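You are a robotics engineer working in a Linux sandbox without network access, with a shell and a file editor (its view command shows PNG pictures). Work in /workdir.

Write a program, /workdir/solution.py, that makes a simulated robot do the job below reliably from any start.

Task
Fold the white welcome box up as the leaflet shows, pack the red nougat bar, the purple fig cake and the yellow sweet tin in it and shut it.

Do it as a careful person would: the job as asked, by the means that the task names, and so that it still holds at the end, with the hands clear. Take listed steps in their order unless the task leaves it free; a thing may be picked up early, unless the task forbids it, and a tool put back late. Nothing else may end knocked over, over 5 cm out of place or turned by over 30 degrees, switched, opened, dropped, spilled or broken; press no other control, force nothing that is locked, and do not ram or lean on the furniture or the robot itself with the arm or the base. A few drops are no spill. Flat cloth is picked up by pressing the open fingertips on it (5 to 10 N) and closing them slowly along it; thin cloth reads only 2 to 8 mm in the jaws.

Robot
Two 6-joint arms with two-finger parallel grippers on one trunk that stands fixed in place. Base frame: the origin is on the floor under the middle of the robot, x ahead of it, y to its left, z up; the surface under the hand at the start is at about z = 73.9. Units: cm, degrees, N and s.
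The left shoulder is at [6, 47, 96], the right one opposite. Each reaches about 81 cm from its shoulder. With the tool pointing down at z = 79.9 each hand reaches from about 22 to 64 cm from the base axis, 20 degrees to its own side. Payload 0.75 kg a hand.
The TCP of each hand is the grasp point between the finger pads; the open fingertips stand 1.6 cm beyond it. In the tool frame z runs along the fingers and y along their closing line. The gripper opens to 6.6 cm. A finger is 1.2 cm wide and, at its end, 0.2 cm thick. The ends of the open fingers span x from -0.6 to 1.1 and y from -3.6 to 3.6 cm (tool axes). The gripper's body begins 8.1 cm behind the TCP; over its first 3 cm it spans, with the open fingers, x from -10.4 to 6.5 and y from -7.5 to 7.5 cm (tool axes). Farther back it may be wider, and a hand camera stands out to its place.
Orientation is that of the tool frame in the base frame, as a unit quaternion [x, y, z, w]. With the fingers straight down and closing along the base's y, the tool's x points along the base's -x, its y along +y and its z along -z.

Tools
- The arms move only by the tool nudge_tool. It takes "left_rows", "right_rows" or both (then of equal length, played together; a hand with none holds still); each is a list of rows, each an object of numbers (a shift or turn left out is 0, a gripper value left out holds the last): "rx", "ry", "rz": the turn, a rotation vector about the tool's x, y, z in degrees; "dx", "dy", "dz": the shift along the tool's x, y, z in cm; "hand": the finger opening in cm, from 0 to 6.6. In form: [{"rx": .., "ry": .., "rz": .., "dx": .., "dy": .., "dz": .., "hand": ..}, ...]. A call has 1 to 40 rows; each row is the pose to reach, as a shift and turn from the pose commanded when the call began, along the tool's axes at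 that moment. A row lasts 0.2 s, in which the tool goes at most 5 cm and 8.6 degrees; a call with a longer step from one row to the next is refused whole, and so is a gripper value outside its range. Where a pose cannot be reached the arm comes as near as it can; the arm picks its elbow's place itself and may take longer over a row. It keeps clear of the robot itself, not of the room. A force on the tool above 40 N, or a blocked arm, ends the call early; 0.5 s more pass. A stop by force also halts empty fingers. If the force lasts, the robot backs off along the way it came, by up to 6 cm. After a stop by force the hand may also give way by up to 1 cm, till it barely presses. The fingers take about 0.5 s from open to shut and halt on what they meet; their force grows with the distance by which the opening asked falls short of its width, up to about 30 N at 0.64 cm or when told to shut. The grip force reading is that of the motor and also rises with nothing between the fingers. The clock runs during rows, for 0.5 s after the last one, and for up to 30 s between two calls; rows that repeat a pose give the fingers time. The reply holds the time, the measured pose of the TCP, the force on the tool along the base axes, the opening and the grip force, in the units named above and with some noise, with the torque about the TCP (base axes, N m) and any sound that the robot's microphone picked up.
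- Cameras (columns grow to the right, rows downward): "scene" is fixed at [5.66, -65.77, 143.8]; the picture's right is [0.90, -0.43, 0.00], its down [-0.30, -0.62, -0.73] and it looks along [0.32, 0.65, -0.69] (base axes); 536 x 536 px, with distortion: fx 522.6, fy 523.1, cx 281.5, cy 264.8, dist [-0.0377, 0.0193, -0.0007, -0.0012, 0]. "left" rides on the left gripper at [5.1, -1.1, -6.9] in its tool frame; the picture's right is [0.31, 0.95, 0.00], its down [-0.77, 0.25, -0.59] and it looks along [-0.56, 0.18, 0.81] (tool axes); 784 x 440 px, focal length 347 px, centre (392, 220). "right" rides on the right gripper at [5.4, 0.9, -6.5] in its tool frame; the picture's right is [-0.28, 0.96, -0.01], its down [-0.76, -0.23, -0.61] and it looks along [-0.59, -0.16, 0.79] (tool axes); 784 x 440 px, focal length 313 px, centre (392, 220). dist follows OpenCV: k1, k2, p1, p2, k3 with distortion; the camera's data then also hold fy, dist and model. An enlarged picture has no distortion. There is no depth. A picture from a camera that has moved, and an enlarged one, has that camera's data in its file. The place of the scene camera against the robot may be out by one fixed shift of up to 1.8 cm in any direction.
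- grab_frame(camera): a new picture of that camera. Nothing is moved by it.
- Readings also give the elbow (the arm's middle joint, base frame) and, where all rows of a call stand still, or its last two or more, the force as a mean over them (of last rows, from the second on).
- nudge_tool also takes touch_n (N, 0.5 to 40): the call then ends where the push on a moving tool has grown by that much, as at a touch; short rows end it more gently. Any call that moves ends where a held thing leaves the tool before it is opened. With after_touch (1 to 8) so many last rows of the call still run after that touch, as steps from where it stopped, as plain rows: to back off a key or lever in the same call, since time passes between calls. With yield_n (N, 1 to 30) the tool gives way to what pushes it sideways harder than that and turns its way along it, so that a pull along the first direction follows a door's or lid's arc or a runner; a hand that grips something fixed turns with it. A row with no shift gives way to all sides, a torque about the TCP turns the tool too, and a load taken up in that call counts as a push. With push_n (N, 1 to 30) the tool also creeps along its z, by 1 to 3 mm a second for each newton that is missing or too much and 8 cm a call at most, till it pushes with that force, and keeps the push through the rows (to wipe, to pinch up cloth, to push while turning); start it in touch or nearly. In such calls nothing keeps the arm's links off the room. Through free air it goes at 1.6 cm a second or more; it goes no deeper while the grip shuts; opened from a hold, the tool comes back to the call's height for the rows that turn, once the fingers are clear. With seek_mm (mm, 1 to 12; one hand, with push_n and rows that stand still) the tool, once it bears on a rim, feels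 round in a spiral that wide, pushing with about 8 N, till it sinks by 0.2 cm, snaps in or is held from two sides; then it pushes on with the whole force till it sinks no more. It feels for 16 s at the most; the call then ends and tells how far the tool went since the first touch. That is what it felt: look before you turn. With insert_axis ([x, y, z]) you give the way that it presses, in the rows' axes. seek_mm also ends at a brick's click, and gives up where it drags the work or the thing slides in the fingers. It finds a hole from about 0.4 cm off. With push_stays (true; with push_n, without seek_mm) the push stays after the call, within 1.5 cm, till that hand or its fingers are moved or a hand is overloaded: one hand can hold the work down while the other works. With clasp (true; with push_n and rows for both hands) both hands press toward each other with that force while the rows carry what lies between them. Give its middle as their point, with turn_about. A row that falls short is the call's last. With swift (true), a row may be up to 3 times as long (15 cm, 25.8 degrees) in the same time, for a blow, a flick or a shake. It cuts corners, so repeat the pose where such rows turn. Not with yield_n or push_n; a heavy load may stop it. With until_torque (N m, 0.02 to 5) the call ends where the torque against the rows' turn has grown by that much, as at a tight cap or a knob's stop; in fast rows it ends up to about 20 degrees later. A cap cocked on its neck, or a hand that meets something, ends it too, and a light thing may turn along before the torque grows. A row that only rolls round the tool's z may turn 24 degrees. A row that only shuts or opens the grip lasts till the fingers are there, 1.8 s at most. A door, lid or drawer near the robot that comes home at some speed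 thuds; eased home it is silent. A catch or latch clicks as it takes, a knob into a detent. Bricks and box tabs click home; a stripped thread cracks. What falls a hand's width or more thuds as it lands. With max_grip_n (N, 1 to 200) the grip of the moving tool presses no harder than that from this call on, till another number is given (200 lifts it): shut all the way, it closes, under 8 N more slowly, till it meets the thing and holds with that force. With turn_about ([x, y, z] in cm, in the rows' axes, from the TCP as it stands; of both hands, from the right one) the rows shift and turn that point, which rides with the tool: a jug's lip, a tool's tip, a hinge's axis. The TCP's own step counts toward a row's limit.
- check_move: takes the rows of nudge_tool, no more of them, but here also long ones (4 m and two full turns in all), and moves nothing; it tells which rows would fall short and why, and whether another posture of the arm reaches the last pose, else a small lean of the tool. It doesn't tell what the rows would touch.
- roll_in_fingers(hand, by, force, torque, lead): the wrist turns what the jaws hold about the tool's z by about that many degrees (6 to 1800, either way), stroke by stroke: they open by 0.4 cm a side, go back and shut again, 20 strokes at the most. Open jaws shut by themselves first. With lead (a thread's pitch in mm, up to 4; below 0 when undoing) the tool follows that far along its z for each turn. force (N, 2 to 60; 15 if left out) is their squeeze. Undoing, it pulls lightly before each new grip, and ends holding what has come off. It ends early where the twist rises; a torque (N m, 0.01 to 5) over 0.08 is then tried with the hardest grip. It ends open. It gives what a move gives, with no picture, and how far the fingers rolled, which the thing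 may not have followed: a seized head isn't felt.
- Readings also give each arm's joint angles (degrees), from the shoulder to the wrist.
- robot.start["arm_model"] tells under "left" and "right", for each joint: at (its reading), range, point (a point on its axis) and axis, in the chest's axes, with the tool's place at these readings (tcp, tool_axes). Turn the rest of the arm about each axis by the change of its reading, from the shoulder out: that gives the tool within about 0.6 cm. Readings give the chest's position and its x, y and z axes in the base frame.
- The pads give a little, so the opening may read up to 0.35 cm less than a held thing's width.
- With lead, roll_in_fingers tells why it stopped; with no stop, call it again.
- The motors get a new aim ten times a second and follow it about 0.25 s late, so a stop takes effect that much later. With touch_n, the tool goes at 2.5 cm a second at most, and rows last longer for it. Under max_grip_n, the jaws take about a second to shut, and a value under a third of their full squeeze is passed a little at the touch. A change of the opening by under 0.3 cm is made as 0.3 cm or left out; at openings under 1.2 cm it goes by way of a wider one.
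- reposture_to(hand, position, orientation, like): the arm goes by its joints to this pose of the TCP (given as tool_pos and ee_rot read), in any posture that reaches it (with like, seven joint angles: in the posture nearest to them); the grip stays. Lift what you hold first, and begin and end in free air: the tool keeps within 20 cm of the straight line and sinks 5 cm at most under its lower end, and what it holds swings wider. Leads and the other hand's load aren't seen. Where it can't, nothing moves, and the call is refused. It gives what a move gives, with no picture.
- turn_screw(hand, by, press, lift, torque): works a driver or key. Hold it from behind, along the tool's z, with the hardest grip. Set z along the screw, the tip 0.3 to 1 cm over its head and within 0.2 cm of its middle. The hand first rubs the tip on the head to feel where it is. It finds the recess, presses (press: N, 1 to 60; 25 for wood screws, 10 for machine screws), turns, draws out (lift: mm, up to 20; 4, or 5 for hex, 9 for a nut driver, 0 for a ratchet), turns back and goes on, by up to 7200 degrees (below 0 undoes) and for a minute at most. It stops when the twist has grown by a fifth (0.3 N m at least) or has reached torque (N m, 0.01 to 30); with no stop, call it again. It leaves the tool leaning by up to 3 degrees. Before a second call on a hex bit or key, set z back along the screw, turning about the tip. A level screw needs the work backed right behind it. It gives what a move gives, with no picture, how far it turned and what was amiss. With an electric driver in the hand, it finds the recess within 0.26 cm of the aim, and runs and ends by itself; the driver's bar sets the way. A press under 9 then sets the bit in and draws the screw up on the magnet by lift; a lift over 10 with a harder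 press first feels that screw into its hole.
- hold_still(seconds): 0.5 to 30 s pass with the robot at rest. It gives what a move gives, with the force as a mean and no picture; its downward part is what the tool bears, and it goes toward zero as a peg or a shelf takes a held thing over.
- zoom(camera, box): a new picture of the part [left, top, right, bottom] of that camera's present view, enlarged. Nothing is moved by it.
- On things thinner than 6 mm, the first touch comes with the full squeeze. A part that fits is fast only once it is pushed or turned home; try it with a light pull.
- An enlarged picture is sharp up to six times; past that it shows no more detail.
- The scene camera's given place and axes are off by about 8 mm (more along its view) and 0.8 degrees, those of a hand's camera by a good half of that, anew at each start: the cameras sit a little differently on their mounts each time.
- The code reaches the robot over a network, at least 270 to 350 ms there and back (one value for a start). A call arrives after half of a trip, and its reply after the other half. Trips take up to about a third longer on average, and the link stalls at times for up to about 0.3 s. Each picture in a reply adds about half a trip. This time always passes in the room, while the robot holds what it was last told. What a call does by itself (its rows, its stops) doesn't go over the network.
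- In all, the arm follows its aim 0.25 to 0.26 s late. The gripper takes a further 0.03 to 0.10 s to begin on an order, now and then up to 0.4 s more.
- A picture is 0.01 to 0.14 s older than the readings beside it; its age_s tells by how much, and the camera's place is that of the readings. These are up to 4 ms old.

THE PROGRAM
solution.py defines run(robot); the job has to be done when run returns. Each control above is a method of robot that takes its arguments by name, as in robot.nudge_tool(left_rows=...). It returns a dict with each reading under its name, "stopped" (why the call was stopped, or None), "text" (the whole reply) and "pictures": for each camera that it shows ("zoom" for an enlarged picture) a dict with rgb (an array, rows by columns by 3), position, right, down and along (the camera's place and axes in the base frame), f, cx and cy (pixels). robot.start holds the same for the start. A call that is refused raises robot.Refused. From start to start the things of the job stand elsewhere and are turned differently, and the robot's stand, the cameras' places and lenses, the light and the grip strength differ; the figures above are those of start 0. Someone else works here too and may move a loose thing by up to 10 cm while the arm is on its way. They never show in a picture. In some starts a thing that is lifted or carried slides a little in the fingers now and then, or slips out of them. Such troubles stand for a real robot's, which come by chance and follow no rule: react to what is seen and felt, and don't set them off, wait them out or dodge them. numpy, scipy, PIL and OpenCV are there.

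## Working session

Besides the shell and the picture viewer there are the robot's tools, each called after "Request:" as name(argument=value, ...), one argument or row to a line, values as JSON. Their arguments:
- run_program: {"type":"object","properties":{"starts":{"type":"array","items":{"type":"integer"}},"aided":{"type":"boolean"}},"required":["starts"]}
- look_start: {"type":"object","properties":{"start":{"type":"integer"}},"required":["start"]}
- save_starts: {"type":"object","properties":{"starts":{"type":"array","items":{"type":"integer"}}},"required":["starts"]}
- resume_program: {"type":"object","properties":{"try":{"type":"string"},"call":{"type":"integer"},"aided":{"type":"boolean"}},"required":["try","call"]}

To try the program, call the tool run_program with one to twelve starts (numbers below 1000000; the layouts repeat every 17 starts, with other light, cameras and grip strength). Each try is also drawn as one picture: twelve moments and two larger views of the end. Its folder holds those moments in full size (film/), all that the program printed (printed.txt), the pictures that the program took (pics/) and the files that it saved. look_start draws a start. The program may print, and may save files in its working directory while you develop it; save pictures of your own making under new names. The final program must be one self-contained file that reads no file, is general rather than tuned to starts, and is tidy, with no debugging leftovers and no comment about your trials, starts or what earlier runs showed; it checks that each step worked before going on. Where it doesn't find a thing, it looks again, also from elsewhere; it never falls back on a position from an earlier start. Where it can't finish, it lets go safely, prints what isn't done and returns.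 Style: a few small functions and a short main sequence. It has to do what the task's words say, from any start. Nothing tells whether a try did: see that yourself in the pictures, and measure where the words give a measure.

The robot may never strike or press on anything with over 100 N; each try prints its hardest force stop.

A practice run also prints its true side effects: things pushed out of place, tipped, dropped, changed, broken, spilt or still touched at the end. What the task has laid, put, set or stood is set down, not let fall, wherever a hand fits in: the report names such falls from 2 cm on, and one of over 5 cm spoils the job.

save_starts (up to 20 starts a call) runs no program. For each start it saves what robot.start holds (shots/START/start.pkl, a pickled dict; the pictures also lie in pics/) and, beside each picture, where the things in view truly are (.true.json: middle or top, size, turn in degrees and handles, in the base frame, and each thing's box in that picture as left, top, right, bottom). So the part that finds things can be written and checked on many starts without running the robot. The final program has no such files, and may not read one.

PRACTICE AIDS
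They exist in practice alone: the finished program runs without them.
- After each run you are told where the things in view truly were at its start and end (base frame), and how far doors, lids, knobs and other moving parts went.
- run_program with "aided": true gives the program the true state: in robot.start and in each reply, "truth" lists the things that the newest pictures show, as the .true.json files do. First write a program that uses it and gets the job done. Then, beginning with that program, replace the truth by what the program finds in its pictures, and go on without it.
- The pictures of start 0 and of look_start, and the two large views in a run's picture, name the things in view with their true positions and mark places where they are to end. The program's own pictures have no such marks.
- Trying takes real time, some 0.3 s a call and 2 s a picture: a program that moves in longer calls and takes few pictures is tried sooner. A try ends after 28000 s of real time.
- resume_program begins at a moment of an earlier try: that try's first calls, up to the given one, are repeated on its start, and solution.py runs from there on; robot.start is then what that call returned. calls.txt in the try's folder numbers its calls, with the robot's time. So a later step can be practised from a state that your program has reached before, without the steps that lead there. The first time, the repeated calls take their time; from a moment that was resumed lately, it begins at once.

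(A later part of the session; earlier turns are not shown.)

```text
truly, at the start (base frame, cm): white welcome box middle [37.4, -17.9, 74.6], turned 167.0 degrees; red nougat bar middle [49.4, 13.0, 75.4], turned 81.0 degrees; white welcome box inside top [37.4, -18.1, 74.7], turned 167.0 degrees; purple fig cake middle [39.2, 16.9, 75.4], turned -20.0 degrees; yellow sweet tin middle [25.1, 7.4, 75.4], turned 32.0 degrees; white welcome box back wall middle [34.9, -28.9, 74.6], turned to -0.0 degrees (shut 90.0, open 0.0); white welcome box right side middle [27.0, -15.5, 74.6], turned to -0.0 degrees (shut 90.0, open 0.0); white welcome box left side middle [47.8, -20.4, 74.6], turned to -0.0 degrees (shut 90.0, open 0.0); white welcome box right back ear middle [24.4, -26.4, 74.6], turned to 0.0 degrees (shut 90.0, open 0.0); white welcome box front wall middle [39.9, -7.0, 74.6], turned to -0.0 degrees (shut 90.0, open 0.0); white welcome box left back ear middle [45.3, -31.2, 74.6], turned to 0.0 degrees (shut 90.0, open 0.0); white welcome box wall top middle [40.6, -4.2, 74.6], turned to -0.0 degrees (shut 90.0, open 0.0); white welcome box right front ear middle [29.5, -4.5, 74.6], turned to -0.0 degrees (shut 90.0, open 0.0); white welcome box left front ear middle [50.4, -9.4, 74.6], turned to -0.0 degrees (shut 90.0, open 0.0); white welcome box lid middle [32.4, -39.3, 74.6], turned to 0.0 degrees (shut 90.0, open 0.0); white welcome box inner wall middle [41.2, -1.4, 74.6], turned to -0.0 degrees (shut 90.0, open 0.0)
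truly, at the end (base frame, cm): white welcome box wall top middle [36.2, 10.5, 79.7], turned to 85.2 degrees (shut 90.0, open 0.0); white welcome box front wall middle [36.2, 10.9, 77.2], turned to 89.5 degrees (shut 90.0, open 0.0); white welcome box inner wall middle [36.2, 10.1, 77.2], turned to 94.0 degrees (shut 90.0, open 0.0); white welcome box lid middle [36.5, 1.5, 79.4], turned to 94.6 degrees (shut 90.0, open 0.0); white welcome box right side middle [28.3, 1.9, 77.2], turned to 89.7 degrees (shut 90.0, open 0.0); white welcome box right lid wing middle [29.0, 1.5, 77.4], turned to 94.8 degrees (shut 90.0, open 0.0); white welcome box left lid wing middle [44.0, 2.0, 77.4], turned to 95.8 degrees (shut 90.0, open 0.0); white welcome box left side middle [44.6, 2.5, 77.2], turned to 89.7 degrees (shut 90.0, open 0.0); white welcome box back wall middle [36.8, -6.6, 77.2], turned to 87.7 degrees (shut 90.0, open 0.0); tennis ball middle [61.4, 15.6, 78.1], turned 97.0 degrees; blue trinket dish middle [61.4, 15.6, 75.4], turned -83.0 degrees; box leaflet middle [66.3, -13.3, 87.7], turned -86.0 degrees
truly, parts that move: white welcome box back wall turns from 90 (shut) to 0 (open) degrees: -0 at the start, -9.8 to 90.5 on the way, 87.7 at the end; white welcome box right side turns from 90 (shut) to 0 (open) degrees: -0 at the start, -0.2 to 141.8 on the way, 89.7 at the end; white welcome box left side turns from 90 (shut) to 0 (open) degrees: -0 at the start, -0.1 to 140.6 on the way, 89.7 at the end; white welcome box right back ear turns from 90 (shut) to 0 (open) degrees: 0 at the start, -17.2 to 157.4 on the way, 89.5 at the end; white welcome box front wall turns from 90 (shut) to 0 (open) degrees: -0 at the start, -0 to 90.5 on the way, 89.5 at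 the end; white welcome box left back ear turns from 90 (shut) to 0 (open) degrees: 0 at the start, -9.2 to 158.5 on the way, 89.6 at the end; white welcome box wall top turns from 90 (shut) to 0 (open) degrees: -0 at the start, -0 to 97.8 on the way, 85.2 at the end; white welcome box right front ear turns from 90 (shut) to 0 (open) degrees: -0 at the start, -14.8 to 168.7 on the way, 89.6 at the end
The box is folded, packed and shut.

start 704: the program ran to its end; ended at 1939 s after 730 calls; force stops 0; side effects: none; picture: runs/108_start704/film.png
truly, at the start (base frame, cm): white welcome box middle [34.7, -16.9, 74.9], turned -158.0 degrees; red nougat bar middle [26.6, 24.7, 75.7], turned -54.0 degrees; white welcome box inside top [34.8, -17.1, 75.1], turned -158.0 degrees; purple fig cake middle [46.5, 24.4, 75.8], turned 109.0 degrees; yellow sweet tin middle [42.1, 12.2, 75.8], turned 78.0 degrees; white welcome box left side middle [44.7, -13.0, 74.9], turned to -0.0 degrees (shut 90.0, open 0.0); white welcome box left front ear middle [40.5, -2.5, 74.9], turned to -0.0 degrees (shut 90.0, open 0.0); white welcome box front wall middle [30.6, -6.5, 74.9], turned to -0.0 degrees (shut 90.0, open 0.0); white welcome box left back ear middle [48.8, -23.4, 74.9], turned to 0.0 degrees (shut 90.0, open 0.0); white welcome box back wall middle [38.9, -27.4, 74.9], turned to -0.0 degrees (shut 90.0, open 0.0); white welcome box wall top middle [29.5, -3.8, 74.9], turned to -0.0 degrees (shut 90.0, open 0.0); white welcome box right side middle [24.8, -20.9, 74.9], turned to 0.0 degrees (shut 90.0, open 0.0); white welcome box inner wall middle [28.5, -1.2, 74.9], turned to -0.0 degrees (shut 90.0, open 0.0); white welcome box right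 front ear middle [20.6, -10.4, 74.9], turned to -0.0 degrees (shut 90.0, open 0.0); tennis ball middle [62.9, 21.1, 78.5], turned 116.0 degrees; white welcome box right back ear middle [28.9, -31.3, 74.9], turned to 0.0 degrees (shut 90.0, open 0.0)
truly, at the end (base frame, cm): white welcome box wall top middle [36.7, 10.8, 80.1], turned to 85.6 degrees (shut 90.0, open 0.0); white welcome box front wall middle [36.7, 11.1, 77.5], turned to 89.5 degrees (shut 90.0, open 0.0); white welcome box inner wall middle [36.7, 10.4, 77.6], turned to 93.5 degrees (shut 90.0, open 0.0); white welcome box lid flap middle [36.7, 9.9, 77.3], turned to 85.1 degrees (shut 90.0, open 0.0); white welcome box lid middle [37.0, 1.7, 79.7], turned to 94.6 degrees (shut 90.0, open 0.0); white welcome box right side middle [28.8, 2.1, 77.5], turned to 89.7 degrees (shut 90.0, open 0.0); white welcome box right lid wing middle [29.4, 1.7, 77.7], turned to 94.8 degrees (shut 90.0, open 0.0); white welcome box left lid wing middle [44.5, 2.2, 77.7], turned to 95.3 degrees (shut 90.0, open 0.0); white welcome box left side middle [45.1, 2.7, 77.5], turned to 89.7 degrees (shut 90.0, open 0.0); white welcome box back wall middle [37.3, -6.3, 77.5], turned to 87.7 degrees (shut 90.0, open 0.0); tennis ball middle [62.9, 21.1, 78.5], turned 116.0 degrees; blue trinket dish middle [62.9, 21.1, 75.8], turned -64.0 degrees; box leaflet middle [72.8, -15.0, 88.0], turned -80.0 degrees
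truly, parts that move: white welcome box left side turns from 90 (shut) to 0 (open) degrees: -0 at the start, -0.1 to 135.9 on the way, 89.7 at the end; white welcome box left front ear turns from 90 (shut) to 0 (open) degrees: -0 at the start, -2.8 to 156.9 on the way, 89.6 at the end; white welcome box front wall turns from 90 (shut) to 0 (open) degrees: -0 at the start, -0 to 90.6 on the way, 89.5 at the end; white welcome box left back ear turns from 90 (shut) to 0 (open) degrees: 0 at the start, -2.3 to 154 on the way, 89.6 at the end; white welcome box back wall turns from 90 (shut) to 0 (open) degrees: -0 at the start, -9.3 to 90.5 on the way, 87.7 at the end; white welcome box wall top turns from 90 (shut) to 0 (open) degrees: -0 at the start, -0.1 to 97.5 on the way, 85.6 at the end; white welcome box right side turns from 90 (shut) to 0 (open) degrees: 0 at the start, 0 to 137.3 on the way, 89.7 at the end; white welcome box inner wall turns from 90 (shut) to 0 (open) degrees: -0 at the start, -0 to 100.3 on the way, 93.5 at the end
The box is folded, packed and shut.

start 705: the program ran to its end; ended at 1921 s after 726 calls; force stops 1, the hardest at 40 N; side effects: none; picture: runs/108_start705/film.png
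truly, at the start (base frame, cm): white welcome box middle [42.2, -15.2, 73.7], turned 146.0 degrees; red nougat bar middle [35.0, 7.5, 74.5], turned 68.0 degrees; white welcome box inside top [42.1, -15.3, 73.8], turned 146.0 degrees; purple fig cake middle [44.7, 17.9, 74.5], turned 172.0 degrees; yellow sweet tin middle [44.7, 10.7, 74.5], turned -64.0 degrees; white welcome box right front ear middle [39.7, 0.1, 73.7], turned to -0.0 degrees (shut 90.0, open 0.0); white welcome box right side middle [33.4, -9.1, 73.7], turned to 0.0 degrees (shut 90.0, open 0.0); white welcome box back wall middle [35.9, -24.5, 73.7], turned to -0.0 degrees (shut 90.0, open 0.0); white welcome box right back ear middle [27.1, -18.4, 73.7], turned to 0.0 degrees (shut 90.0, open 0.0); white welcome box inner wall middle [51.8, -1.2, 73.7], turned to -0.0 degrees (shut 90.0, open 0.0); white welcome box wall top middle [50.2, -3.5, 73.7], turned to -0.0 degrees (shut 90.0, open 0.0); white welcome box front wall middle [48.6, -5.9, 73.7], turned to -0.0 degrees (shut 90.0, open 0.0); white welcome box left back ear middle [44.7, -30.5, 73.7], turned to 0.0 degrees (shut 90.0, open 0.0); white welcome box left side middle [51.1, -21.3, 73.7], turned to -0.0 degrees (shut 90.0, open 0.0); white welcome box lid middle [29.8, -33.3, 73.7], turned to 0.0 degrees (shut 90.0, open 0.0); white welcome box right lid wing middle [21.7, -28.1, 73.7], turned to 0.0 degrees (shut 90.0, open 0.0)
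truly, at the end (base frame, cm): white welcome box wall top middle [36.2, 10.1, 78.8], turned to 84.4 degrees (shut 90.0, open 0.0); white welcome box front wall middle [36.2, 10.4, 76.2], turned to 89.5 degrees (shut 90.0, open 0.0); white welcome box inner wall middle [36.2, 9.7, 76.3], turned to 94.8 degrees (shut 90.0, open 0.0); white welcome box lid middle [36.5, 1.0, 78.4], turned to 94.6 degrees (shut 90.0, open 0.0); white welcome box right side middle [28.3, 1.4, 76.2], turned to 90.1 degrees (shut 90.0, open 0.0); white welcome box right lid wing middle [29.0, 1.0, 76.4], turned to 95.1 degrees (shut 90.0, open 0.0); white welcome box left lid wing middle [44.0, 1.5, 76.4], turned to 96.0 degrees (shut 90.0, open 0.0); white welcome box left side middle [44.6, 2.0, 76.2], turned to 89.7 degrees (shut 90.0, open 0.0); white welcome box back wall middle [36.8, -7.0, 76.2], turned to 87.7 degrees (shut 90.0, open 0.0); tennis ball middle [64.0, 20.6, 77.2], turned 125.0 degrees; blue trinket dish middle [64.0, 20.6, 74.5], turned -55.0 degrees; box leaflet middle [77.7, -19.3, 86.8], turned -96.0 degrees
truly, parts that move: white welcome box right front ear turns from 90 (shut) to 0 (open) degrees: -0 at the start, -7.2 to 161.1 on the way, 89.6 at the end; white welcome box right side turns from 90 (shut) to 0 (open) degrees: 0 at the start, 0 to 138.8 on the way, 90.1 at the end; white welcome box back wall turns from 90 (shut) to 0 (open) degrees: -0 at the start, -9.1 to 90.5 on the way, 87.7 at the end; white welcome box right back ear turns from 90 (shut) to 0 (open) degrees: 0 at the start, -9 to 159.4 on the way, 89.5 at the end; white welcome box inner wall turns from 90 (shut) to 0 (open) degrees: -0 at the start, -0.1 to 100 on the way, 94.8 at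 the end; white welcome box wall top turns from 90 (shut) to 0 (open) degrees: -0 at the start, -0.2 to 97 on the way, 84.4 at the end; white welcome box front wall turns from 90 (shut) to 0 (open) degrees: -0 at the start, -0 to 90.6 on the way, 89.5 at the end; white welcome box left back ear turns from 90 (shut) to 0 (open) degrees: 0 at the start, -5.1 to 163.1 on the way, 89.6 at the end
The box is folded, packed and shut.

start 706: the program ran to its end; ended at 1947 s after 738 calls; force stops 0; side effects: none; picture: runs/108_start706/film.png
truly, at the start (base frame, cm): white welcome box middle [38.2, -10.7, 73.4], turned -153.0 degrees; red nougat bar middle [28.1, 28.4, 74.2], turned -92.0 degrees; white welcome box inside top [38.3, -10.8, 73.5], turned -153.0 degrees; purple fig cake middle [33.6, 17.0, 74.2], turned -64.0 degrees; yellow sweet tin middle [55.9, 16.6, 74.2], turned 165.0 degrees; white welcome box front wall middle [33.0, -0.7, 73.4], turned to -0.0 degrees (shut 90.0, open 0.0); white welcome box right front ear middle [23.5, -5.6, 73.4], turned to -0.0 degrees (shut 90.0, open 0.0); white welcome box wall top middle [31.7, 1.8, 73.4], turned to -0.0 degrees (shut 90.0, open 0.0); tennis ball middle [53.4, 31.9, 76.9], turned 104.0 degrees; white welcome box inner wall middle [30.4, 4.4, 73.4], turned to -0.0 degrees (shut 90.0, open 0.0); white welcome box right side middle [28.7, -15.6, 73.4], turned to -0.0 degrees (shut 90.0, open 0.0); white welcome box left front ear middle [42.5, 4.2, 73.4], turned to -0.0 degrees (shut 90.0, open 0.0); blue trinket dish middle [53.4, 31.9, 74.2], turned -76.0 degrees; white welcome box left side middle [47.7, -5.7, 73.4], turned to -0.0 degrees (shut 90.0, open 0.0); white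 welcome box back wall middle [43.4, -20.6, 73.4], turned to -0.0 degrees (shut 90.0, open 0.0); white welcome box right back ear middle [33.9, -25.5, 73.4], turned to 0.0 degrees (shut 90.0, open 0.0)
truly, at the end (base frame, cm): white welcome box wall top middle [35.6, 10.2, 78.5], turned to 86.7 degrees (shut 90.0, open 0.0); white welcome box front wall middle [35.6, 10.5, 75.9], turned to 89.4 degrees (shut 90.0, open 0.0); white welcome box inner wall middle [35.6, 9.8, 76.0], turned to 92.4 degrees (shut 90.0, open 0.0); white welcome box lid middle [35.9, 1.1, 78.1], turned to 94.6 degrees (shut 90.0, open 0.0); white welcome box right side middle [27.7, 1.6, 75.9], turned to 89.6 degrees (shut 90.0, open 0.0); white welcome box right lid wing middle [28.3, 1.2, 76.1], turned to 94.5 degrees (shut 90.0, open 0.0); white welcome box left lid wing middle [43.3, 1.6, 76.1], turned to 95.8 degrees (shut 90.0, open 0.0); white welcome box left side middle [44.0, 2.0, 75.9], turned to 89.6 degrees (shut 90.0, open 0.0); tennis ball middle [53.4, 31.9, 76.9], turned 104.0 degrees; blue trinket dish middle [53.4, 31.9, 74.2], turned -76.0 degrees; white welcome box back wall middle [36.1, -6.9, 75.9], turned to 87.7 degrees (shut 90.0, open 0.0)
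truly, parts that move: white welcome box front wall turns from 90 (shut) to 0 (open) degrees: -0 at the start, -0.2 to 90.5 on the way, 89.4 at the end; white welcome box right front ear turns from 90 (shut) to 0 (open) degrees: -0 at the start, -15.3 to 154.5 on the way, 89.6 at the end; white welcome box wall top turns from 90 (shut) to 0 (open) degrees: -0 at the start, -0.1 to 97.8 on the way, 86.7 at the end; white welcome box inner wall turns from 90 (shut) to 0 (open) degrees: -0 at the start, -0.1 to 101.8 on the way, 92.4 at the end; white welcome box right side turns from 90 (shut) to 0 (open) degrees: -0 at the start, -0 to 142.3 on the way, 89.6 at the end; white welcome box left front ear turns from 90 (shut) to 0 (open) degrees: -0 at the start, -2.8 to 159.4 on the way, 89.6 at the end; white welcome box left side turns from 90 (shut) to 0 (open) degrees: -0 at the start, -0.1 to 135.9 on the way, 89.6 at the end; white welcome box back wall turns from 90 (shut) to 0 (open) degrees: -0 at the start, -9.8 to 90.5 on the way, 87.7 at the end
The box is folded, packed and shut.

start 707: the program ran to its end; ended at 117 s after 57 calls; force stops 0; side effects: gift nougat on the floor; gift nougat was dropped, not set down; red nougat bar was let fall 74 cm into its place; picture: runs/108_start707/film.png
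truly, at the start (base frame, cm): white welcome box middle [30.9, -18.3, 74.9], turned 141.0 degrees; red nougat bar middle [50.1, 22.8, 75.7], turned 39.0 degrees; white welcome box inside top [30.8, -18.4, 75.0], turned 141.0 degrees; purple fig cake middle [43.3, 8.0, 75.7], turned 11.0 degrees; yellow sweet tin middle [48.7, -1.2, 75.7], turned 70.0 degrees; white welcome box right front ear middle [29.7, -2.8, 74.9], turned to -0.0 degrees (shut 90.0, open 0.0); white welcome box right side middle [22.6, -11.5, 74.9], turned to -0.0 degrees (shut 90.0, open 0.0); white welcome box front wall middle [38.0, -9.6, 74.9], turned to -0.0 degrees (shut 90.0, open 0.0); white welcome box left side middle [39.2, -25.0, 74.9], turned to -0.0 degrees (shut 90.0, open 0.0); white welcome box back wall middle [23.8, -27.0, 74.9], turned to -0.0 degrees (shut 90.0, open 0.0); white welcome box wall top middle [39.8, -7.3, 74.9], turned to -0.0 degrees (shut 90.0, open 0.0); white welcome box left front ear middle [46.3, -16.3, 74.9], turned to -0.0 degrees (shut 90.0, open 0.0); white welcome box right back ear middle [15.5, -20.2, 74.9], turned to 0.0 degrees (shut 90.0, open 0.0); white welcome box inner wall middle [41.6, -5.1, 74.9], turned to -0.0 degrees (shut 90.0, open 0.0); white welcome box left back ear middle [32.1, -33.7, 74.9], turned to 0.0 degrees (shut 90.0, open 0.0); white welcome box lid middle [17.1, -35.3, 74.9], turned to 0.0 degrees (shut 90.0, open 0.0)
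truly, at the end (base frame, cm): white welcome box middle [30.9, -18.3, 74.9], turned 141.0 degrees; white welcome box inside top [30.8, -18.4, 75.0], turned 141.0 degrees; purple fig cake middle [43.3, 8.0, 75.7], turned 11.0 degrees; yellow sweet tin middle [48.7, -1.2, 75.7], turned 70.0 degrees; white welcome box left back ear middle [32.1, -33.7, 74.9], turned to 0.0 degrees (shut 90.0, open 0.0); box leaflet middle [54.4, -41.0, 88.0], turned -139.0 degrees; white welcome box left lid wing middle [24.4, -41.7, 74.9], turned to 0.0 degrees (shut 90.0, open 0.0); white welcome box back wall middle [23.8, -27.0, 74.9], turned to -0.0 degrees (shut 90.0, open 0.0); white welcome box left side middle [39.2, -25.0, 74.9], turned to -0.0 degrees (shut 90.0, open 0.0); white welcome box inner wall middle [41.6, -5.1, 74.9], turned to -0.0 degrees (shut 90.0, open 0.0); white welcome box lid middle [17.1, -35.3, 74.9], turned to 0.0 degrees (shut 90.0, open 0.0); white welcome box wall top middle [39.8, -7.3, 74.9], turned to -0.0 degrees (shut 90.0, open 0.0); white welcome box right front ear middle [29.7, -2.8, 74.9], turned to -0.0 degrees (shut 90.0, open 0.0); tennis ball middle [70.4, 8.6, 78.4], turned 7.0 degrees; white welcome box front wall middle [38.0, -9.6, 74.9], turned to -0.0 degrees (shut 90.0, open 0.0); white welcome box right back ear middle [15.5, -20.2, 74.9], turned to 0.0 degrees (shut 90.0, open 0.0)
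truly, parts that move: white welcome box right front ear turns from 90 (shut) to 0 (open) degrees: -0 at the start, -0 to -0 on the way, -0 at the end; white welcome box right side turns from 90 (shut) to 0 (open) degrees: -0 at the start, -0 to -0 on the way, -0 at the end; white welcome box front wall turns from 90 (shut) to 0 (open) degrees: -0 at the start, -0 to -0 on the way, -0 at the end; white welcome box left side turns from 90 (shut) to 0 (open) degrees: -0 at the start, -0 to -0 on the way, -0 at the end; white welcome box back wall turns from 90 (shut) to 0 (open) degrees: -0 at the start, -0 to -0 on the way, -0 at the end; white welcome box wall top turns from 90 (shut) to 0 (open) degrees: -0 at the start, -0 to -0 on the way, -0 at the end; white welcome box left front ear turns from 90 (shut) to 0 (open) degrees: -0 at the start, -0 to -0 on the way, -0 at the end; white welcome box right back ear turns from 90 (shut) to 0 (open) degrees: 0 at the start, 0 to 0 on the way, 0 at the end
Stopped, as the red nougat bar cannot be found. Not done: fold the sides up, fold the ears in, roll the front wall over, fold the wings and the flap in, raise the back wall and the lid, pack the sweets, shut the lid

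start 708: the program ran to its end; ended at 1730 s after 641 calls; force stops 1, the hardest at 40 N; side effects: none; picture: runs/108_start708/film.png
truly, at the start (base frame, cm): white welcome box middle [31.9, -5.5, 73.6], turned -180.0 degrees; red nougat bar middle [23.4, 24.8, 74.4], turned -79.0 degrees; white welcome box inside top [31.9, -5.7, 73.7], turned -180.0 degrees; purple fig cake middle [32.1, 43.4, 74.4], turned -91.0 degrees; yellow sweet tin middle [33.0, 29.5, 74.4], turned 93.0 degrees; white welcome box front wall middle [31.9, 5.7, 73.6], turned to -0.0 degrees (shut 90.0, open 0.0); white welcome box wall top middle [31.9, 8.6, 73.6], turned to -0.0 degrees (shut 90.0, open 0.0); white welcome box right front ear middle [21.2, 5.7, 73.6], turned to -0.0 degrees (shut 90.0, open 0.0); white welcome box right side middle [21.2, -5.5, 73.6], turned to -0.0 degrees (shut 90.0, open 0.0); white welcome box inner wall middle [31.9, 11.4, 73.6], turned to -0.0 degrees (shut 90.0, open 0.0); white welcome box left front ear middle [42.6, 5.7, 73.6], turned to -0.0 degrees (shut 90.0, open 0.0); white welcome box left side middle [42.6, -5.5, 73.6], turned to -0.0 degrees (shut 90.0, open 0.0); white welcome box back wall middle [31.9, -16.8, 73.6], turned to -0.0 degrees (shut 90.0, open 0.0); white welcome box right back ear middle [21.2, -16.7, 73.6], turned to 0.0 degrees (shut 90.0, open 0.0); white welcome box left back ear middle [42.6, -16.7, 73.6], turned to 0.0 degrees (shut 90.0, open 0.0); white welcome box lid middle [31.9, -27.5, 73.6], turned to 0.0 degrees (shut 90.0, open 0.0)
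truly, at the end (base frame, cm): white welcome box wall top middle [37.0, 10.1, 78.7], turned to 86.0 degrees (shut 90.0, open 0.0); white welcome box front wall middle [37.0, 10.4, 76.1], turned to 89.5 degrees (shut 90.0, open 0.0); white welcome box inner wall middle [37.0, 9.7, 76.2], turned to 93.2 degrees (shut 90.0, open 0.0); white welcome box lid middle [37.2, 1.0, 78.3], turned to 94.6 degrees (shut 90.0, open 0.0); white welcome box right side middle [29.0, 1.6, 76.1], turned to 89.6 degrees (shut 90.0, open 0.0); white welcome box right lid wing middle [29.7, 1.2, 76.4], turned to 95.6 degrees (shut 90.0, open 0.0); white welcome box left side middle [45.3, 1.9, 76.1], turned to 89.6 degrees (shut 90.0, open 0.0); tennis ball middle [55.2, 31.5, 77.1], turned 118.0 degrees; white welcome box back wall middle [37.3, -7.0, 76.1], turned to 87.7 degrees (shut 90.0, open 0.0); blue trinket dish middle [55.2, 31.5, 74.4], turned -62.0 degrees; box leaflet middle [68.8, -12.6, 86.7], turned -78.0 degrees
truly, parts that move: white welcome box front wall turns from 90 (shut) to 0 (open) degrees: -0 at the start, -0 to 90.6 on the way, 89.5 at the end; white welcome box wall top turns from 90 (shut) to 0 (open) degrees: -0 at the start, -0 to 97.2 on the way, 86 at the end; white welcome box right front ear turns from 90 (shut) to 0 (open) degrees: -0 at the start, -17.7 to 164.8 on the way, 89.6 at the end; white welcome box right side turns from 90 (shut) to 0 (open) degrees: -0 at the start, -0 to 143.2 on the way, 89.6 at the end; white welcome box inner wall turns from 90 (shut) to 0 (open) degrees: -0 at the start, -0 to 100.3 on the way, 93.2 at the end; white welcome box left front ear turns from 90 (shut) to 0 (open) degrees: -0 at the start, -2.8 to 159.7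 on the way, 89.6 at the end; white welcome box left side turns from 90 (shut) to 0 (open) degrees: -0 at the start, -0.2 to 135.9 on the way, 89.6 at the end; white welcome box back wall turns from 90 (shut) to 0 (open) degrees: -0 at the start, -10 to 90.5 on the way, 87.7 at the end
The box is folded, packed and shut.

start 709: the program ran to its end; ended at 1861 s after 702 calls; force stops 0; side effects: none; picture: runs/108_start709/film.png
truly, at the start (base frame, cm): white welcome box middle [37.6, -17.7, 74.8], turned -161.0 degrees; red nougat bar middle [28.9, 7.2, 75.6], turned 150.0 degrees; white welcome box inside top [37.6, -17.9, 74.9], turned -161.0 degrees; purple fig cake middle [39.2, 16.2, 75.6], turned 118.0 degrees; yellow sweet tin middle [53.0, 2.8, 75.6], turned -72.0 degrees; white welcome box right side middle [27.4, -21.2, 74.8], turned to -0.0 degrees (shut 90.0, open 0.0); white welcome box inner wall middle [32.0, -1.7, 74.8], turned to -0.0 degrees (shut 90.0, open 0.0); white welcome box front wall middle [33.9, -7.1, 74.8], turned to -0.0 degrees (shut 90.0, open 0.0); white welcome box right front ear middle [23.8, -10.6, 74.8], turned to -0.0 degrees (shut 90.0, open 0.0); white welcome box wall top middle [33.0, -4.4, 74.8], turned to -0.0 degrees (shut 90.0, open 0.0); white welcome box right back ear middle [31.1, -31.8, 74.8], turned to 0.0 degrees (shut 90.0, open 0.0); white welcome box back wall middle [41.2, -28.3, 74.8], turned to -0.0 degrees (shut 90.0, open 0.0); white welcome box left side middle [47.7, -14.2, 74.8], turned to -0.0 degrees (shut 90.0, open 0.0); white welcome box left front ear middle [44.0, -3.6, 74.8], turned to -0.0 degrees (shut 90.0, open 0.0); white welcome box left back ear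 middle [51.3, -24.8, 74.8], turned to 0.0 degrees (shut 90.0, open 0.0); white welcome box lid middle [44.7, -38.4, 74.8], turned to 0.0 degrees (shut 90.0, open 0.0)
truly, at the end (base frame, cm): white welcome box middle [35.5, 1.9, 74.8], turned -177.0 degrees; white welcome box wall top middle [35.0, 10.2, 79.9], turned to 87.6 degrees (shut 90.0, open 0.0); white welcome box front wall middle [35.0, 10.6, 77.3], turned to 89.4 degrees (shut 90.0, open 0.0); white welcome box inner wall middle [35.0, 9.9, 77.4], turned to 91.6 degrees (shut 90.0, open 0.0); white welcome box lid middle [35.5, 1.2, 79.5], turned to 94.6 degrees (shut 90.0, open 0.0); white welcome box right side middle [27.3, 1.5, 77.3], turned to 89.6 degrees (shut 90.0, open 0.0); white welcome box right lid wing middle [28.0, 1.0, 77.6], turned to 95.0 degrees (shut 90.0, open 0.0); white welcome box left lid wing middle [43.0, 1.9, 77.6], turned to 96.6 degrees (shut 90.0, open 0.0); white welcome box left side middle [43.6, 2.4, 77.3], turned to 89.6 degrees (shut 90.0, open 0.0); tennis ball middle [55.1, 20.8, 78.3], turned 43.0 degrees; blue trinket dish middle [55.1, 20.8, 75.6], turned -137.0 degrees; white welcome box back wall middle [36.0, -6.8, 77.3], turned to 87.7 degrees (shut 90.0, open 0.0); box leaflet middle [69.2, -36.8, 87.9], turned -84.0 degrees
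truly, parts that move: white welcome box right side turns from 90 (shut) to 0 (open) degrees: -0 at the start, -0.1 to 142.6 on the way, 89.6 at the end; white welcome box inner wall turns from 90 (shut) to 0 (open) degrees: -0 at the start, -0.1 to 100.1 on the way, 91.6 at the end; white welcome box front wall turns from 90 (shut) to 0 (open) degrees: -0 at the start, -0.1 to 90.6 on the way, 89.4 at the end; white welcome box right front ear turns from 90 (shut) to 0 (open) degrees: -0 at the start, -17.2 to 161.9 on the way, 89.6 at the end; white welcome box wall top turns from 90 (shut) to 0 (open) degrees: -0 at the start, -0.1 to 97 on the way, 87.6 at the end; white welcome box right back ear turns from 90 (shut) to 0 (open) degrees: 0 at the start, -19.2 to 158.5 on the way, 89.5 at the end; white welcome box back wall turns from 90 (shut) to 0 (open) degrees: -0 at the start, -10.1 to 90.5 on the way, 87.7 at the end; white welcome box left side turns from 90 (shut) to 0 (open) degrees: -0 at the start, -0.1 to 140.9 on the way, 89.6 at the end
The box is folded, packed and shut.

start 710: the program ran to its end; ended at 1837 s after 689 calls; force stops 1, the hardest at 40 N; side effects: none; picture: runs/108_start710/film.png
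truly, at the start (base frame, cm): white welcome box middle [35.5, -1.2, 73.2], turned 162.0 degrees; red nougat bar middle [27.0, 32.7, 74.0], turned -117.0 degrees; white welcome box inside top [35.5, -1.4, 73.3], turned 162.0 degrees; purple fig cake middle [40.6, 32.0, 74.0], turned 62.0 degrees; yellow sweet tin middle [41.3, 21.5, 74.0], turned -151.0 degrees; white welcome box right side middle [25.3, 2.0, 73.2], turned to -0.0 degrees (shut 90.0, open 0.0); white welcome box right back ear middle [21.9, -8.6, 73.2], turned to 0.0 degrees (shut 90.0, open 0.0); white welcome box back wall middle [32.1, -11.9, 73.2], turned to -0.0 degrees (shut 90.0, open 0.0); white welcome box right front ear middle [28.8, 12.8, 73.2], turned to -0.0 degrees (shut 90.0, open 0.0); white welcome box front wall middle [39.0, 9.4, 73.2], turned to -0.0 degrees (shut 90.0, open 0.0); white welcome box inner wall middle [40.7, 14.9, 73.2], turned to -0.0 degrees (shut 90.0, open 0.0); white welcome box left side middle [45.7, -4.5, 73.2], turned to -0.0 degrees (shut 90.0, open 0.0); white welcome box wall top middle [39.9, 12.2, 73.2], turned to -0.0 degrees (shut 90.0, open 0.0); white welcome box left back ear middle [42.3, -15.2, 73.2], turned to 0.0 degrees (shut 90.0, open 0.0); white welcome box right lid wing middle [19.5, -19.5, 73.2], turned to 0.0 degrees (shut 90.0, open 0.0); white welcome box lid middle [28.8, -22.1, 73.2], turned to 0.0 degrees (shut 90.0, open 0.0)
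truly, at the end (base frame, cm): white welcome box wall top middle [36.0, 10.5, 78.3], turned to 86.9 degrees (shut 90.0, open 0.0); white welcome box front wall middle [36.0, 10.8, 75.7], turned to 89.4 degrees (shut 90.0, open 0.0); white welcome box inner wall middle [36.0, 10.1, 75.8], turned to 92.3 degrees (shut 90.0, open 0.0); white welcome box lid middle [36.4, 1.4, 77.9], turned to 94.6 degrees (shut 90.0, open 0.0); white welcome box right side middle [28.2, 1.8, 75.7], turned to 89.9 degrees (shut 90.0, open 0.0); white welcome box right lid wing middle [28.9, 1.3, 75.9], turned to 95.4 degrees (shut 90.0, open 0.0); white welcome box left lid wing middle [43.9, 2.1, 75.9], turned to 96.8 degrees (shut 90.0, open 0.0); white welcome box left side middle [44.5, 2.5, 75.7], turned to 89.7 degrees (shut 90.0, open 0.0); box leaflet middle [59.6, -24.3, 86.3], turned -90.0 degrees; white welcome box back wall middle [36.8, -6.6, 75.7], turned to 87.7 degrees (shut 90.0, open 0.0); tennis ball middle [60.7, 6.3, 76.7], turned 91.0 degrees; blue trinket dish middle [60.7, 6.3, 74.0], turned -89.0 degrees
truly, parts that move: white welcome box right side turns from 90 (shut) to 0 (open) degrees: -0 at the start, -0 to 134.2 on the way, 89.9 at the end; white welcome box right back ear turns from 90 (shut) to 0 (open) degrees: 0 at the start, 0 to 167.5 on the way, 89.5 at the end; white welcome box back wall turns from 90 (shut) to 0 (open) degrees: -0 at the start, -9.4 to 90.5 on the way, 87.7 at the end; white welcome box right front ear turns from 90 (shut) to 0 (open) degrees: -0 at the start, -1.4 to 161.6 on the way, 89.6 at the end; white welcome box front wall turns from 90 (shut) to 0 (open) degrees: -0 at the start, -0 to 90.6 on the way, 89.4 at the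 end; white welcome box inner wall turns from 90 (shut) to 0 (open) degrees: -0 at the start, -0.1 to 99.9 on the way, 92.3 at the end; white welcome box left side turns from 90 (shut) to 0 (open) degrees: -0 at the start, -0 to 137.5 on the way, 89.7 at the end; white welcome box wall top turns from 90 (shut) to 0 (open) degrees: -0 at the start, -0.1 to 96.7 on the way, 86.9 at the end
The box is folded, packed and shut.

start 711: the program ran to its end; ended at 1849 s after 697 calls; force stops 1, the hardest at 40 N; side effects: none; picture: runs/108_start711/film.png
truly, at the start (base frame, cm): white welcome box middle [41.1, -13.3, 74.6], turned 177.0 degrees; red nougat bar middle [31.3, 13.0, 75.4], turned -54.0 degrees; white welcome box inside top [41.1, -13.5, 74.7], turned 177.0 degrees; purple fig cake middle [41.3, 27.5, 75.4], turned -84.0 degrees; yellow sweet tin middle [38.0, 14.3, 75.4], turned -48.0 degrees; white welcome box right front ear middle [31.0, -1.6, 74.6], turned to -0.0 degrees (shut 90.0, open 0.0); white welcome box right side middle [30.4, -12.8, 74.6], turned to -0.0 degrees (shut 90.0, open 0.0); white welcome box front wall middle [41.7, -2.1, 74.6], turned to -0.0 degrees (shut 90.0, open 0.0); white welcome box wall top middle [41.9, 0.8, 74.6], turned to -0.0 degrees (shut 90.0, open 0.0); white welcome box inner wall middle [42.0, 3.6, 74.6], turned to -0.0 degrees (shut 90.0, open 0.0); white welcome box right back ear middle [29.9, -23.9, 74.6], turned to 0.0 degrees (shut 90.0, open 0.0); tennis ball middle [58.7, 14.5, 78.1], turned 79.0 degrees; white welcome box back wall middle [40.6, -24.5, 74.6], turned to -0.0 degrees (shut 90.0, open 0.0); white welcome box left front ear middle [52.4, -2.6, 74.6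], turned to -0.0 degrees (shut 90.0, open 0.0); blue trinket dish middle [58.7, 14.5, 75.4], turned -101.0 degrees; white welcome box left side middle [51.8, -13.9, 74.6], turned to -0.0 degrees (shut 90.0, open 0.0)
truly, at the end (base frame, cm): white welcome box wall top middle [36.1, 10.6, 79.7], turned to 88.0 degrees (shut 90.0, open 0.0); white welcome box front wall middle [36.1, 10.9, 77.2], turned to 89.4 degrees (shut 90.0, open 0.0); white welcome box inner wall middle [36.1, 10.2, 77.2], turned to 91.2 degrees (shut 90.0, open 0.0); white welcome box lid middle [36.3, 1.6, 79.4], turned to 94.6 degrees (shut 90.0, open 0.0); white welcome box right side middle [28.2, 2.0, 77.2], turned to 90.0 degrees (shut 90.0, open 0.0); white welcome box right lid wing middle [28.9, 1.6, 77.4], turned to 96.0 degrees (shut 90.0, open 0.0); white welcome box left side middle [44.5, 2.5, 77.2], turned to 89.7 degrees (shut 90.0, open 0.0); tennis ball middle [58.7, 14.5, 78.1], turned 79.0 degrees; white welcome box back wall middle [36.6, -6.5, 77.2], turned to 87.7 degrees (shut 90.0, open 0.0); blue trinket dish middle [58.7, 14.5, 75.4], turned -101.0 degrees
truly, parts that move: white welcome box right front ear turns from 90 (shut) to 0 (open) degrees: -0 at the start, -9.5 to 159.4 on the way, 89.6 at the end; white welcome box right side turns from 90 (shut) to 0 (open) degrees: -0 at the start, -0.3 to 139.9 on the way, 90 at the end; white welcome box front wall turns from 90 (shut) to 0 (open) degrees: -0 at the start, -0.1 to 90.6 on the way, 89.4 at the end; white welcome box wall top turns from 90 (shut) to 0 (open) degrees: -0 at the start, -0 to 96.8 on the way, 88 at the end; white welcome box inner wall turns from 90 (shut) to 0 (open) degrees: -0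 at the start, -0 to 100.4 on the way, 91.2 at the end; white welcome box right back ear turns from 90 (shut) to 0 (open) degrees: 0 at the start, -11.5 to 159.9 on the way, 89.5 at the end; white welcome box back wall turns from 90 (shut) to 0 (open) degrees: -0 at the start, -10 to 90.5 on the way, 87.7 at the end; white welcome box left front ear turns from 90 (shut) to 0 (open) degrees: -0 at the start, -7 to 170.2 on the way, 89.6 at the end
The box is folded, packed and shut.
```

```bash
cd /workdir; cmp solution.py my/final_i.py && echo same; cut -c1-220 runs/108_start707/calls.txt; ls runs/108_start707/pics/*.png runs/108_start707/film
```

```text
same
1 0.9 s reposture_to
2 2.0 s reposture_to
3 5.0 s nudge_tool
4 7.7 s nudge_tool
5 8.0 s grab_frame
6 12.2 s nudge_tool
7 13.8 s nudge_tool
8 14.2 s grab_frame
9 18.1 s nudge_tool
10 18.4 s grab_frame
11 22.3 s nudge_tool
12 23.9 s nudge_tool
13 24.3 s grab_frame
14 28.0 s nudge_tool
15 31.0 s nudge_tool
16 31.4 s grab_frame
17 34.9 s nudge_tool
18 38.1 s nudge_tool
19 38.5 s grab_frame
20 42.1 s nudge_tool
21 42.5 s grab_frame
22 46.5 s nudge_tool
23 48.1 s nudge_tool
24 48.4 s grab_frame
25 52.2 s nudge_tool
26 55.3 s nudge_tool
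27 55.6 s grab_frame
28 59.8 s nudge_tool
29 62.2 s nudge_tool
30 62.6 s grab_frame
31 65.5 s nudge_tool
32 65.8 s grab_frame
33 68.4 s nudge_tool
34 68.8 s grab_frame
35 72.8 s nudge_tool
36 73.2 s grab_frame
37 75.9 s nudge_tool
38 79.9 s nudge_tool
39 84.6 s nudge_tool
40 86.4 s nudge_tool
41 88.7 s nudge_tool
42 92.2 s nudge_tool
43 92.5 s grab_frame
44 95.4 s nudge_tool
45 95.8 s grab_frame
46 98.3 s nudge_tool
47 98.7 s grab_frame
48 101.5 s nudge_tool
49 101.9 s grab_frame
50 104.7 s nudge_tool
51 105.0 s grab_frame
52 108.0 s nudge_tool
53 108.3 s grab_frame
54 110.9 s nudge_tool
55 111.2 s grab_frame
56 114.4 s nudge_tool
57 117.2 s nudge_tool
runs/108_start707/pics/000_left.png
runs/108_start707/pics/000_right.png
runs/108_start707/pics/000_scene.png
runs/108_start707/pics/006_right.png
runs/108_start707/pics/010_right.png
runs/108_start707/pics/013_right.png
runs/108_start707/pics/017_right.png
runs/108_start707/pics/021_right.png
runs/108_start707/pics/025_left.png
runs/108_start707/pics/027_left.png
runs/108_start707/pics/031_left.png
runs/108_start707/pics/035_left.png
runs/108_start707/pics/039_left.png
runs/108_start707/pics/042_left.png
runs/108_start707/pics/044_left.png
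runs/108_start707/pics/047_left.png
runs/108_start707/pics/057_left.png
runs/108_start707/pics/059_left.png
runs/108_start707/pics/062_left.png
runs/108_start707/pics/064_left.png
runs/108_start707/pics/067_left.png
runs/108_start707/pics/069_left.png
runs/108_start707/pics/072_left.png

runs/108_start707/film:
00_0s.png
01_12s.png
02_18s.png
03_31s.png
04_46s.png
05_60s.png
06_65s.png
07_80s.png
08_92s.png
09_105s.png
10_111s.png
11_117s.png
```

View /workdir/runs/108_start707/film.png

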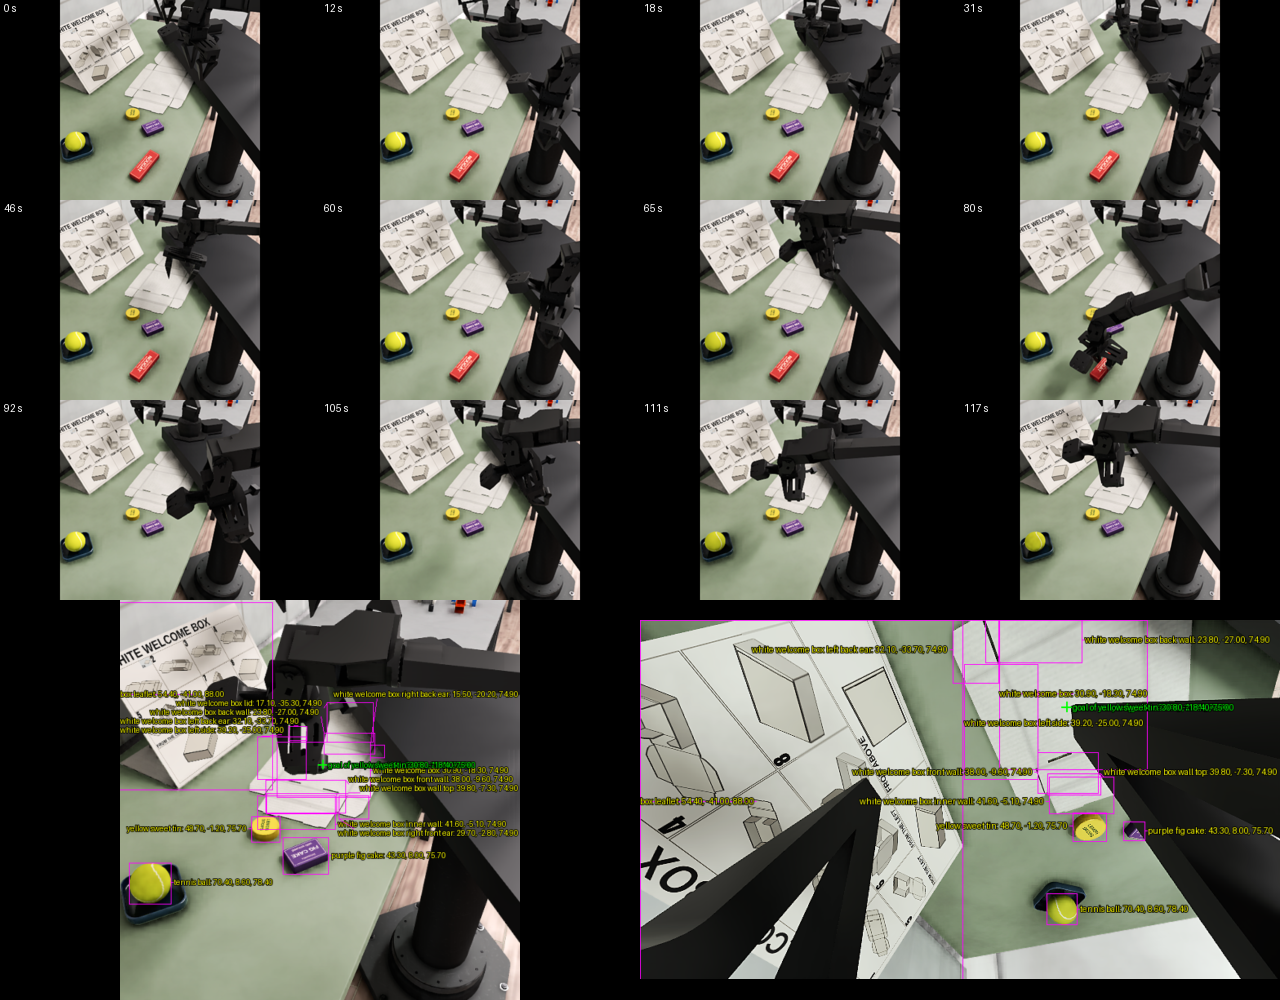

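Request:
save_starts(
  starts=[700,701,702,703,704,705,706,707,708,709,710,711],
)

```text
shots/700: start.pkl, pics/000_scene.true.json, pics/000_right.true.json, pics/000_left.true.json
shots/701: start.pkl, pics/000_scene.true.json, pics/000_right.true.json, pics/000_left.true.json
shots/702: start.pkl, pics/000_scene.true.json, pics/000_right.true.json, pics/000_left.true.json
shots/703: start.pkl, pics/000_scene.true.json, pics/000_right.true.json, pics/000_left.true.json
shots/704: start.pkl, pics/000_scene.true.json, pics/000_right.true.json, pics/000_left.true.json
shots/705: start.pkl, pics/000_scene.true.json, pics/000_right.true.json, pics/000_left.true.json
shots/706: start.pkl, pics/000_scene.true.json, pics/000_right.true.json, pics/000_left.true.json
shots/707: start.pkl, pics/000_scene.true.json, pics/000_right.true.json, pics/000_left.true.json
shots/708: start.pkl, pics/000_scene.true.json, pics/000_right.true.json, pics/000_left.true.json
shots/709: start.pkl, pics/000_scene.true.json, pics/000_right.true.json, pics/000_left.true.json
shots/710: start.pkl, pics/000_scene.true.json, pics/000_right.true.json, pics/000_left.true.json
shots/711: start.pkl, pics/000_scene.true.json, pics/000_right.true.json, pics/000_left.true.json
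```

```bash
cd /workdir; cat src/b_arm.py | sed -n 1,400p | grep -n "def \|class " ; sed -n '/def travel/,/^    def [a-z]*(/p' src/b_arm.py; sed -n '/def send/,/def travel/p' src/b_arm.py
```

```text
12:def clears_trunk(T):
17:def chain(q):
29:def other_wrist(q):
34:def solve_joints(T, near=np.zeros(6)):
47:def servo_offsets(q, push):
52:    def torque(at, force, joints):
63:class Key:
66:    def __init__(self, T, grip=None, push=(0, 0, 0), speed=None, q=None):
70:class Arm:
73:    def __init__(self, name, start):
85:    def read(self, reply):
92:    def true_tool(self, q, errors=None):
96:    def tip_pose(self, q=None):
99:    def camera(self):
103:    def target(self):
107:    def lag(self):
110:    def joints_for(self, T, near=np.zeros(6)):
115:    def room(self, q):
119:    def posture_for(self, poses):
121:        def room(q):
131:    def reaches(self, *poses):
134:    def way(self, state, key, n):
146:    def slide_to(self, q, point):
154:    def rows_needed(self, state, key, speed):
160:    def aim_at(self, q, push):
168:class Rig:
171:    def __init__(self, robot):
176:    def read(self, reply):
186:    def anchor(self, aims):
196:    def view(self, hand):
202:    def move(self, speed=2., rest=1, options={}, **keys):
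218:    def travel(self, hand, poses, grip, height):
229:    def send(self, rows, options={}):
240:    def play(self, hands, rows, options):
    def travel(self, hand, poses, grip, height):
        """Go up to a height, across and down to the first of some poses, in a posture that suits them all."""
        arm = self.arms[hand]
        start, end = (shifted(T, max(height - T[2, 3], 0) * UP) for T in (arm.target, poses[0]))
        q = arm.posture_for([end, blend(end, poses[0], 0.5), *poses])[0]
        self.move(**{hand: [start, Key(end, grip, speed=4, q=q), poses[0]]})
        servo(arm)  # DEV
        if norm(arm.lag) > 0.7:
            arm.anchored = False
            self.anchor({arm: arm.command for arm in self.arms.values()})

    def send(self, rows, options={}):
    def send(self, rows, options={}):
        """Play rows of (commanded pose, opening)."""
        hands, played, last = list(rows), [], [self.arms[h].command for h in rows]
        for row in zip(*rows.values()):
            steps = [inv(A) @ B for A, (B, _) in zip(last, row)]
            n = 1 + int(max(max(norm(D[:3, 3]) / 4.9, norm(rotvec(D)) / 7.8) for D in steps))
            played += [[(blend(A, B, (i + 1) / n), grip) for A, (B, grip) in zip(last, row)] for i in range(n)]
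            last = [T for T, _ in row]
        while played:
            played = played[self.play(hands, played[:40], options):]

    def play(self, hands, rows, options):
        """One call with as many of the rows as fit into it; returns how many of them are done."""
        arms, call = [self.arms[h] for h in hands], {h + '_rows': [] for h in hands}
        for row in rows:
            steps = [inv(arm.command) @ T for arm, (T, _) in zip(arms, row)]
            if max(norm(rotvec(D)) for D in steps) > 80:
                break
            for h, D, (_, grip) in zip(hands, steps, row):
                values = map(float, [*D[:3, 3], *rotvec(D), np.clip(grip, 0, OPEN)])
                call[h + '_rows'].append(dict(zip(('dx', 'dy', 'dz', 'rx', 'ry', 'rz', 'hand'), values)))
        reply = self.robot.nudge_tool(**call, **options)
        reason, done = reply['stopped'], len(call[hands[0] + '_rows'])
        if reason and (self.carrying or 'left the tool' not in reason):
            self.read(reply)
            self.anchor({arm: arm.aim_at(arm.q, np.zeros(3)) for arm in self.arms.values()})
            raise Stopped(reason)
        done = int((re.findall(r'row (\d+)', reason or '') + [done])[0])
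        for arm, (T, grip) in zip(arms, rows[done - 1]):
            arm.command, arm.grip = T, grip
        aims = {arm: arm.command for arm in self.arms.values()}
        self.read(reply)
        self.anchor({arm: T if reason or arm.anchored else arm.aim_at(arm.q, np.zeros(3)) for arm, T in aims.items()})
        return done
```

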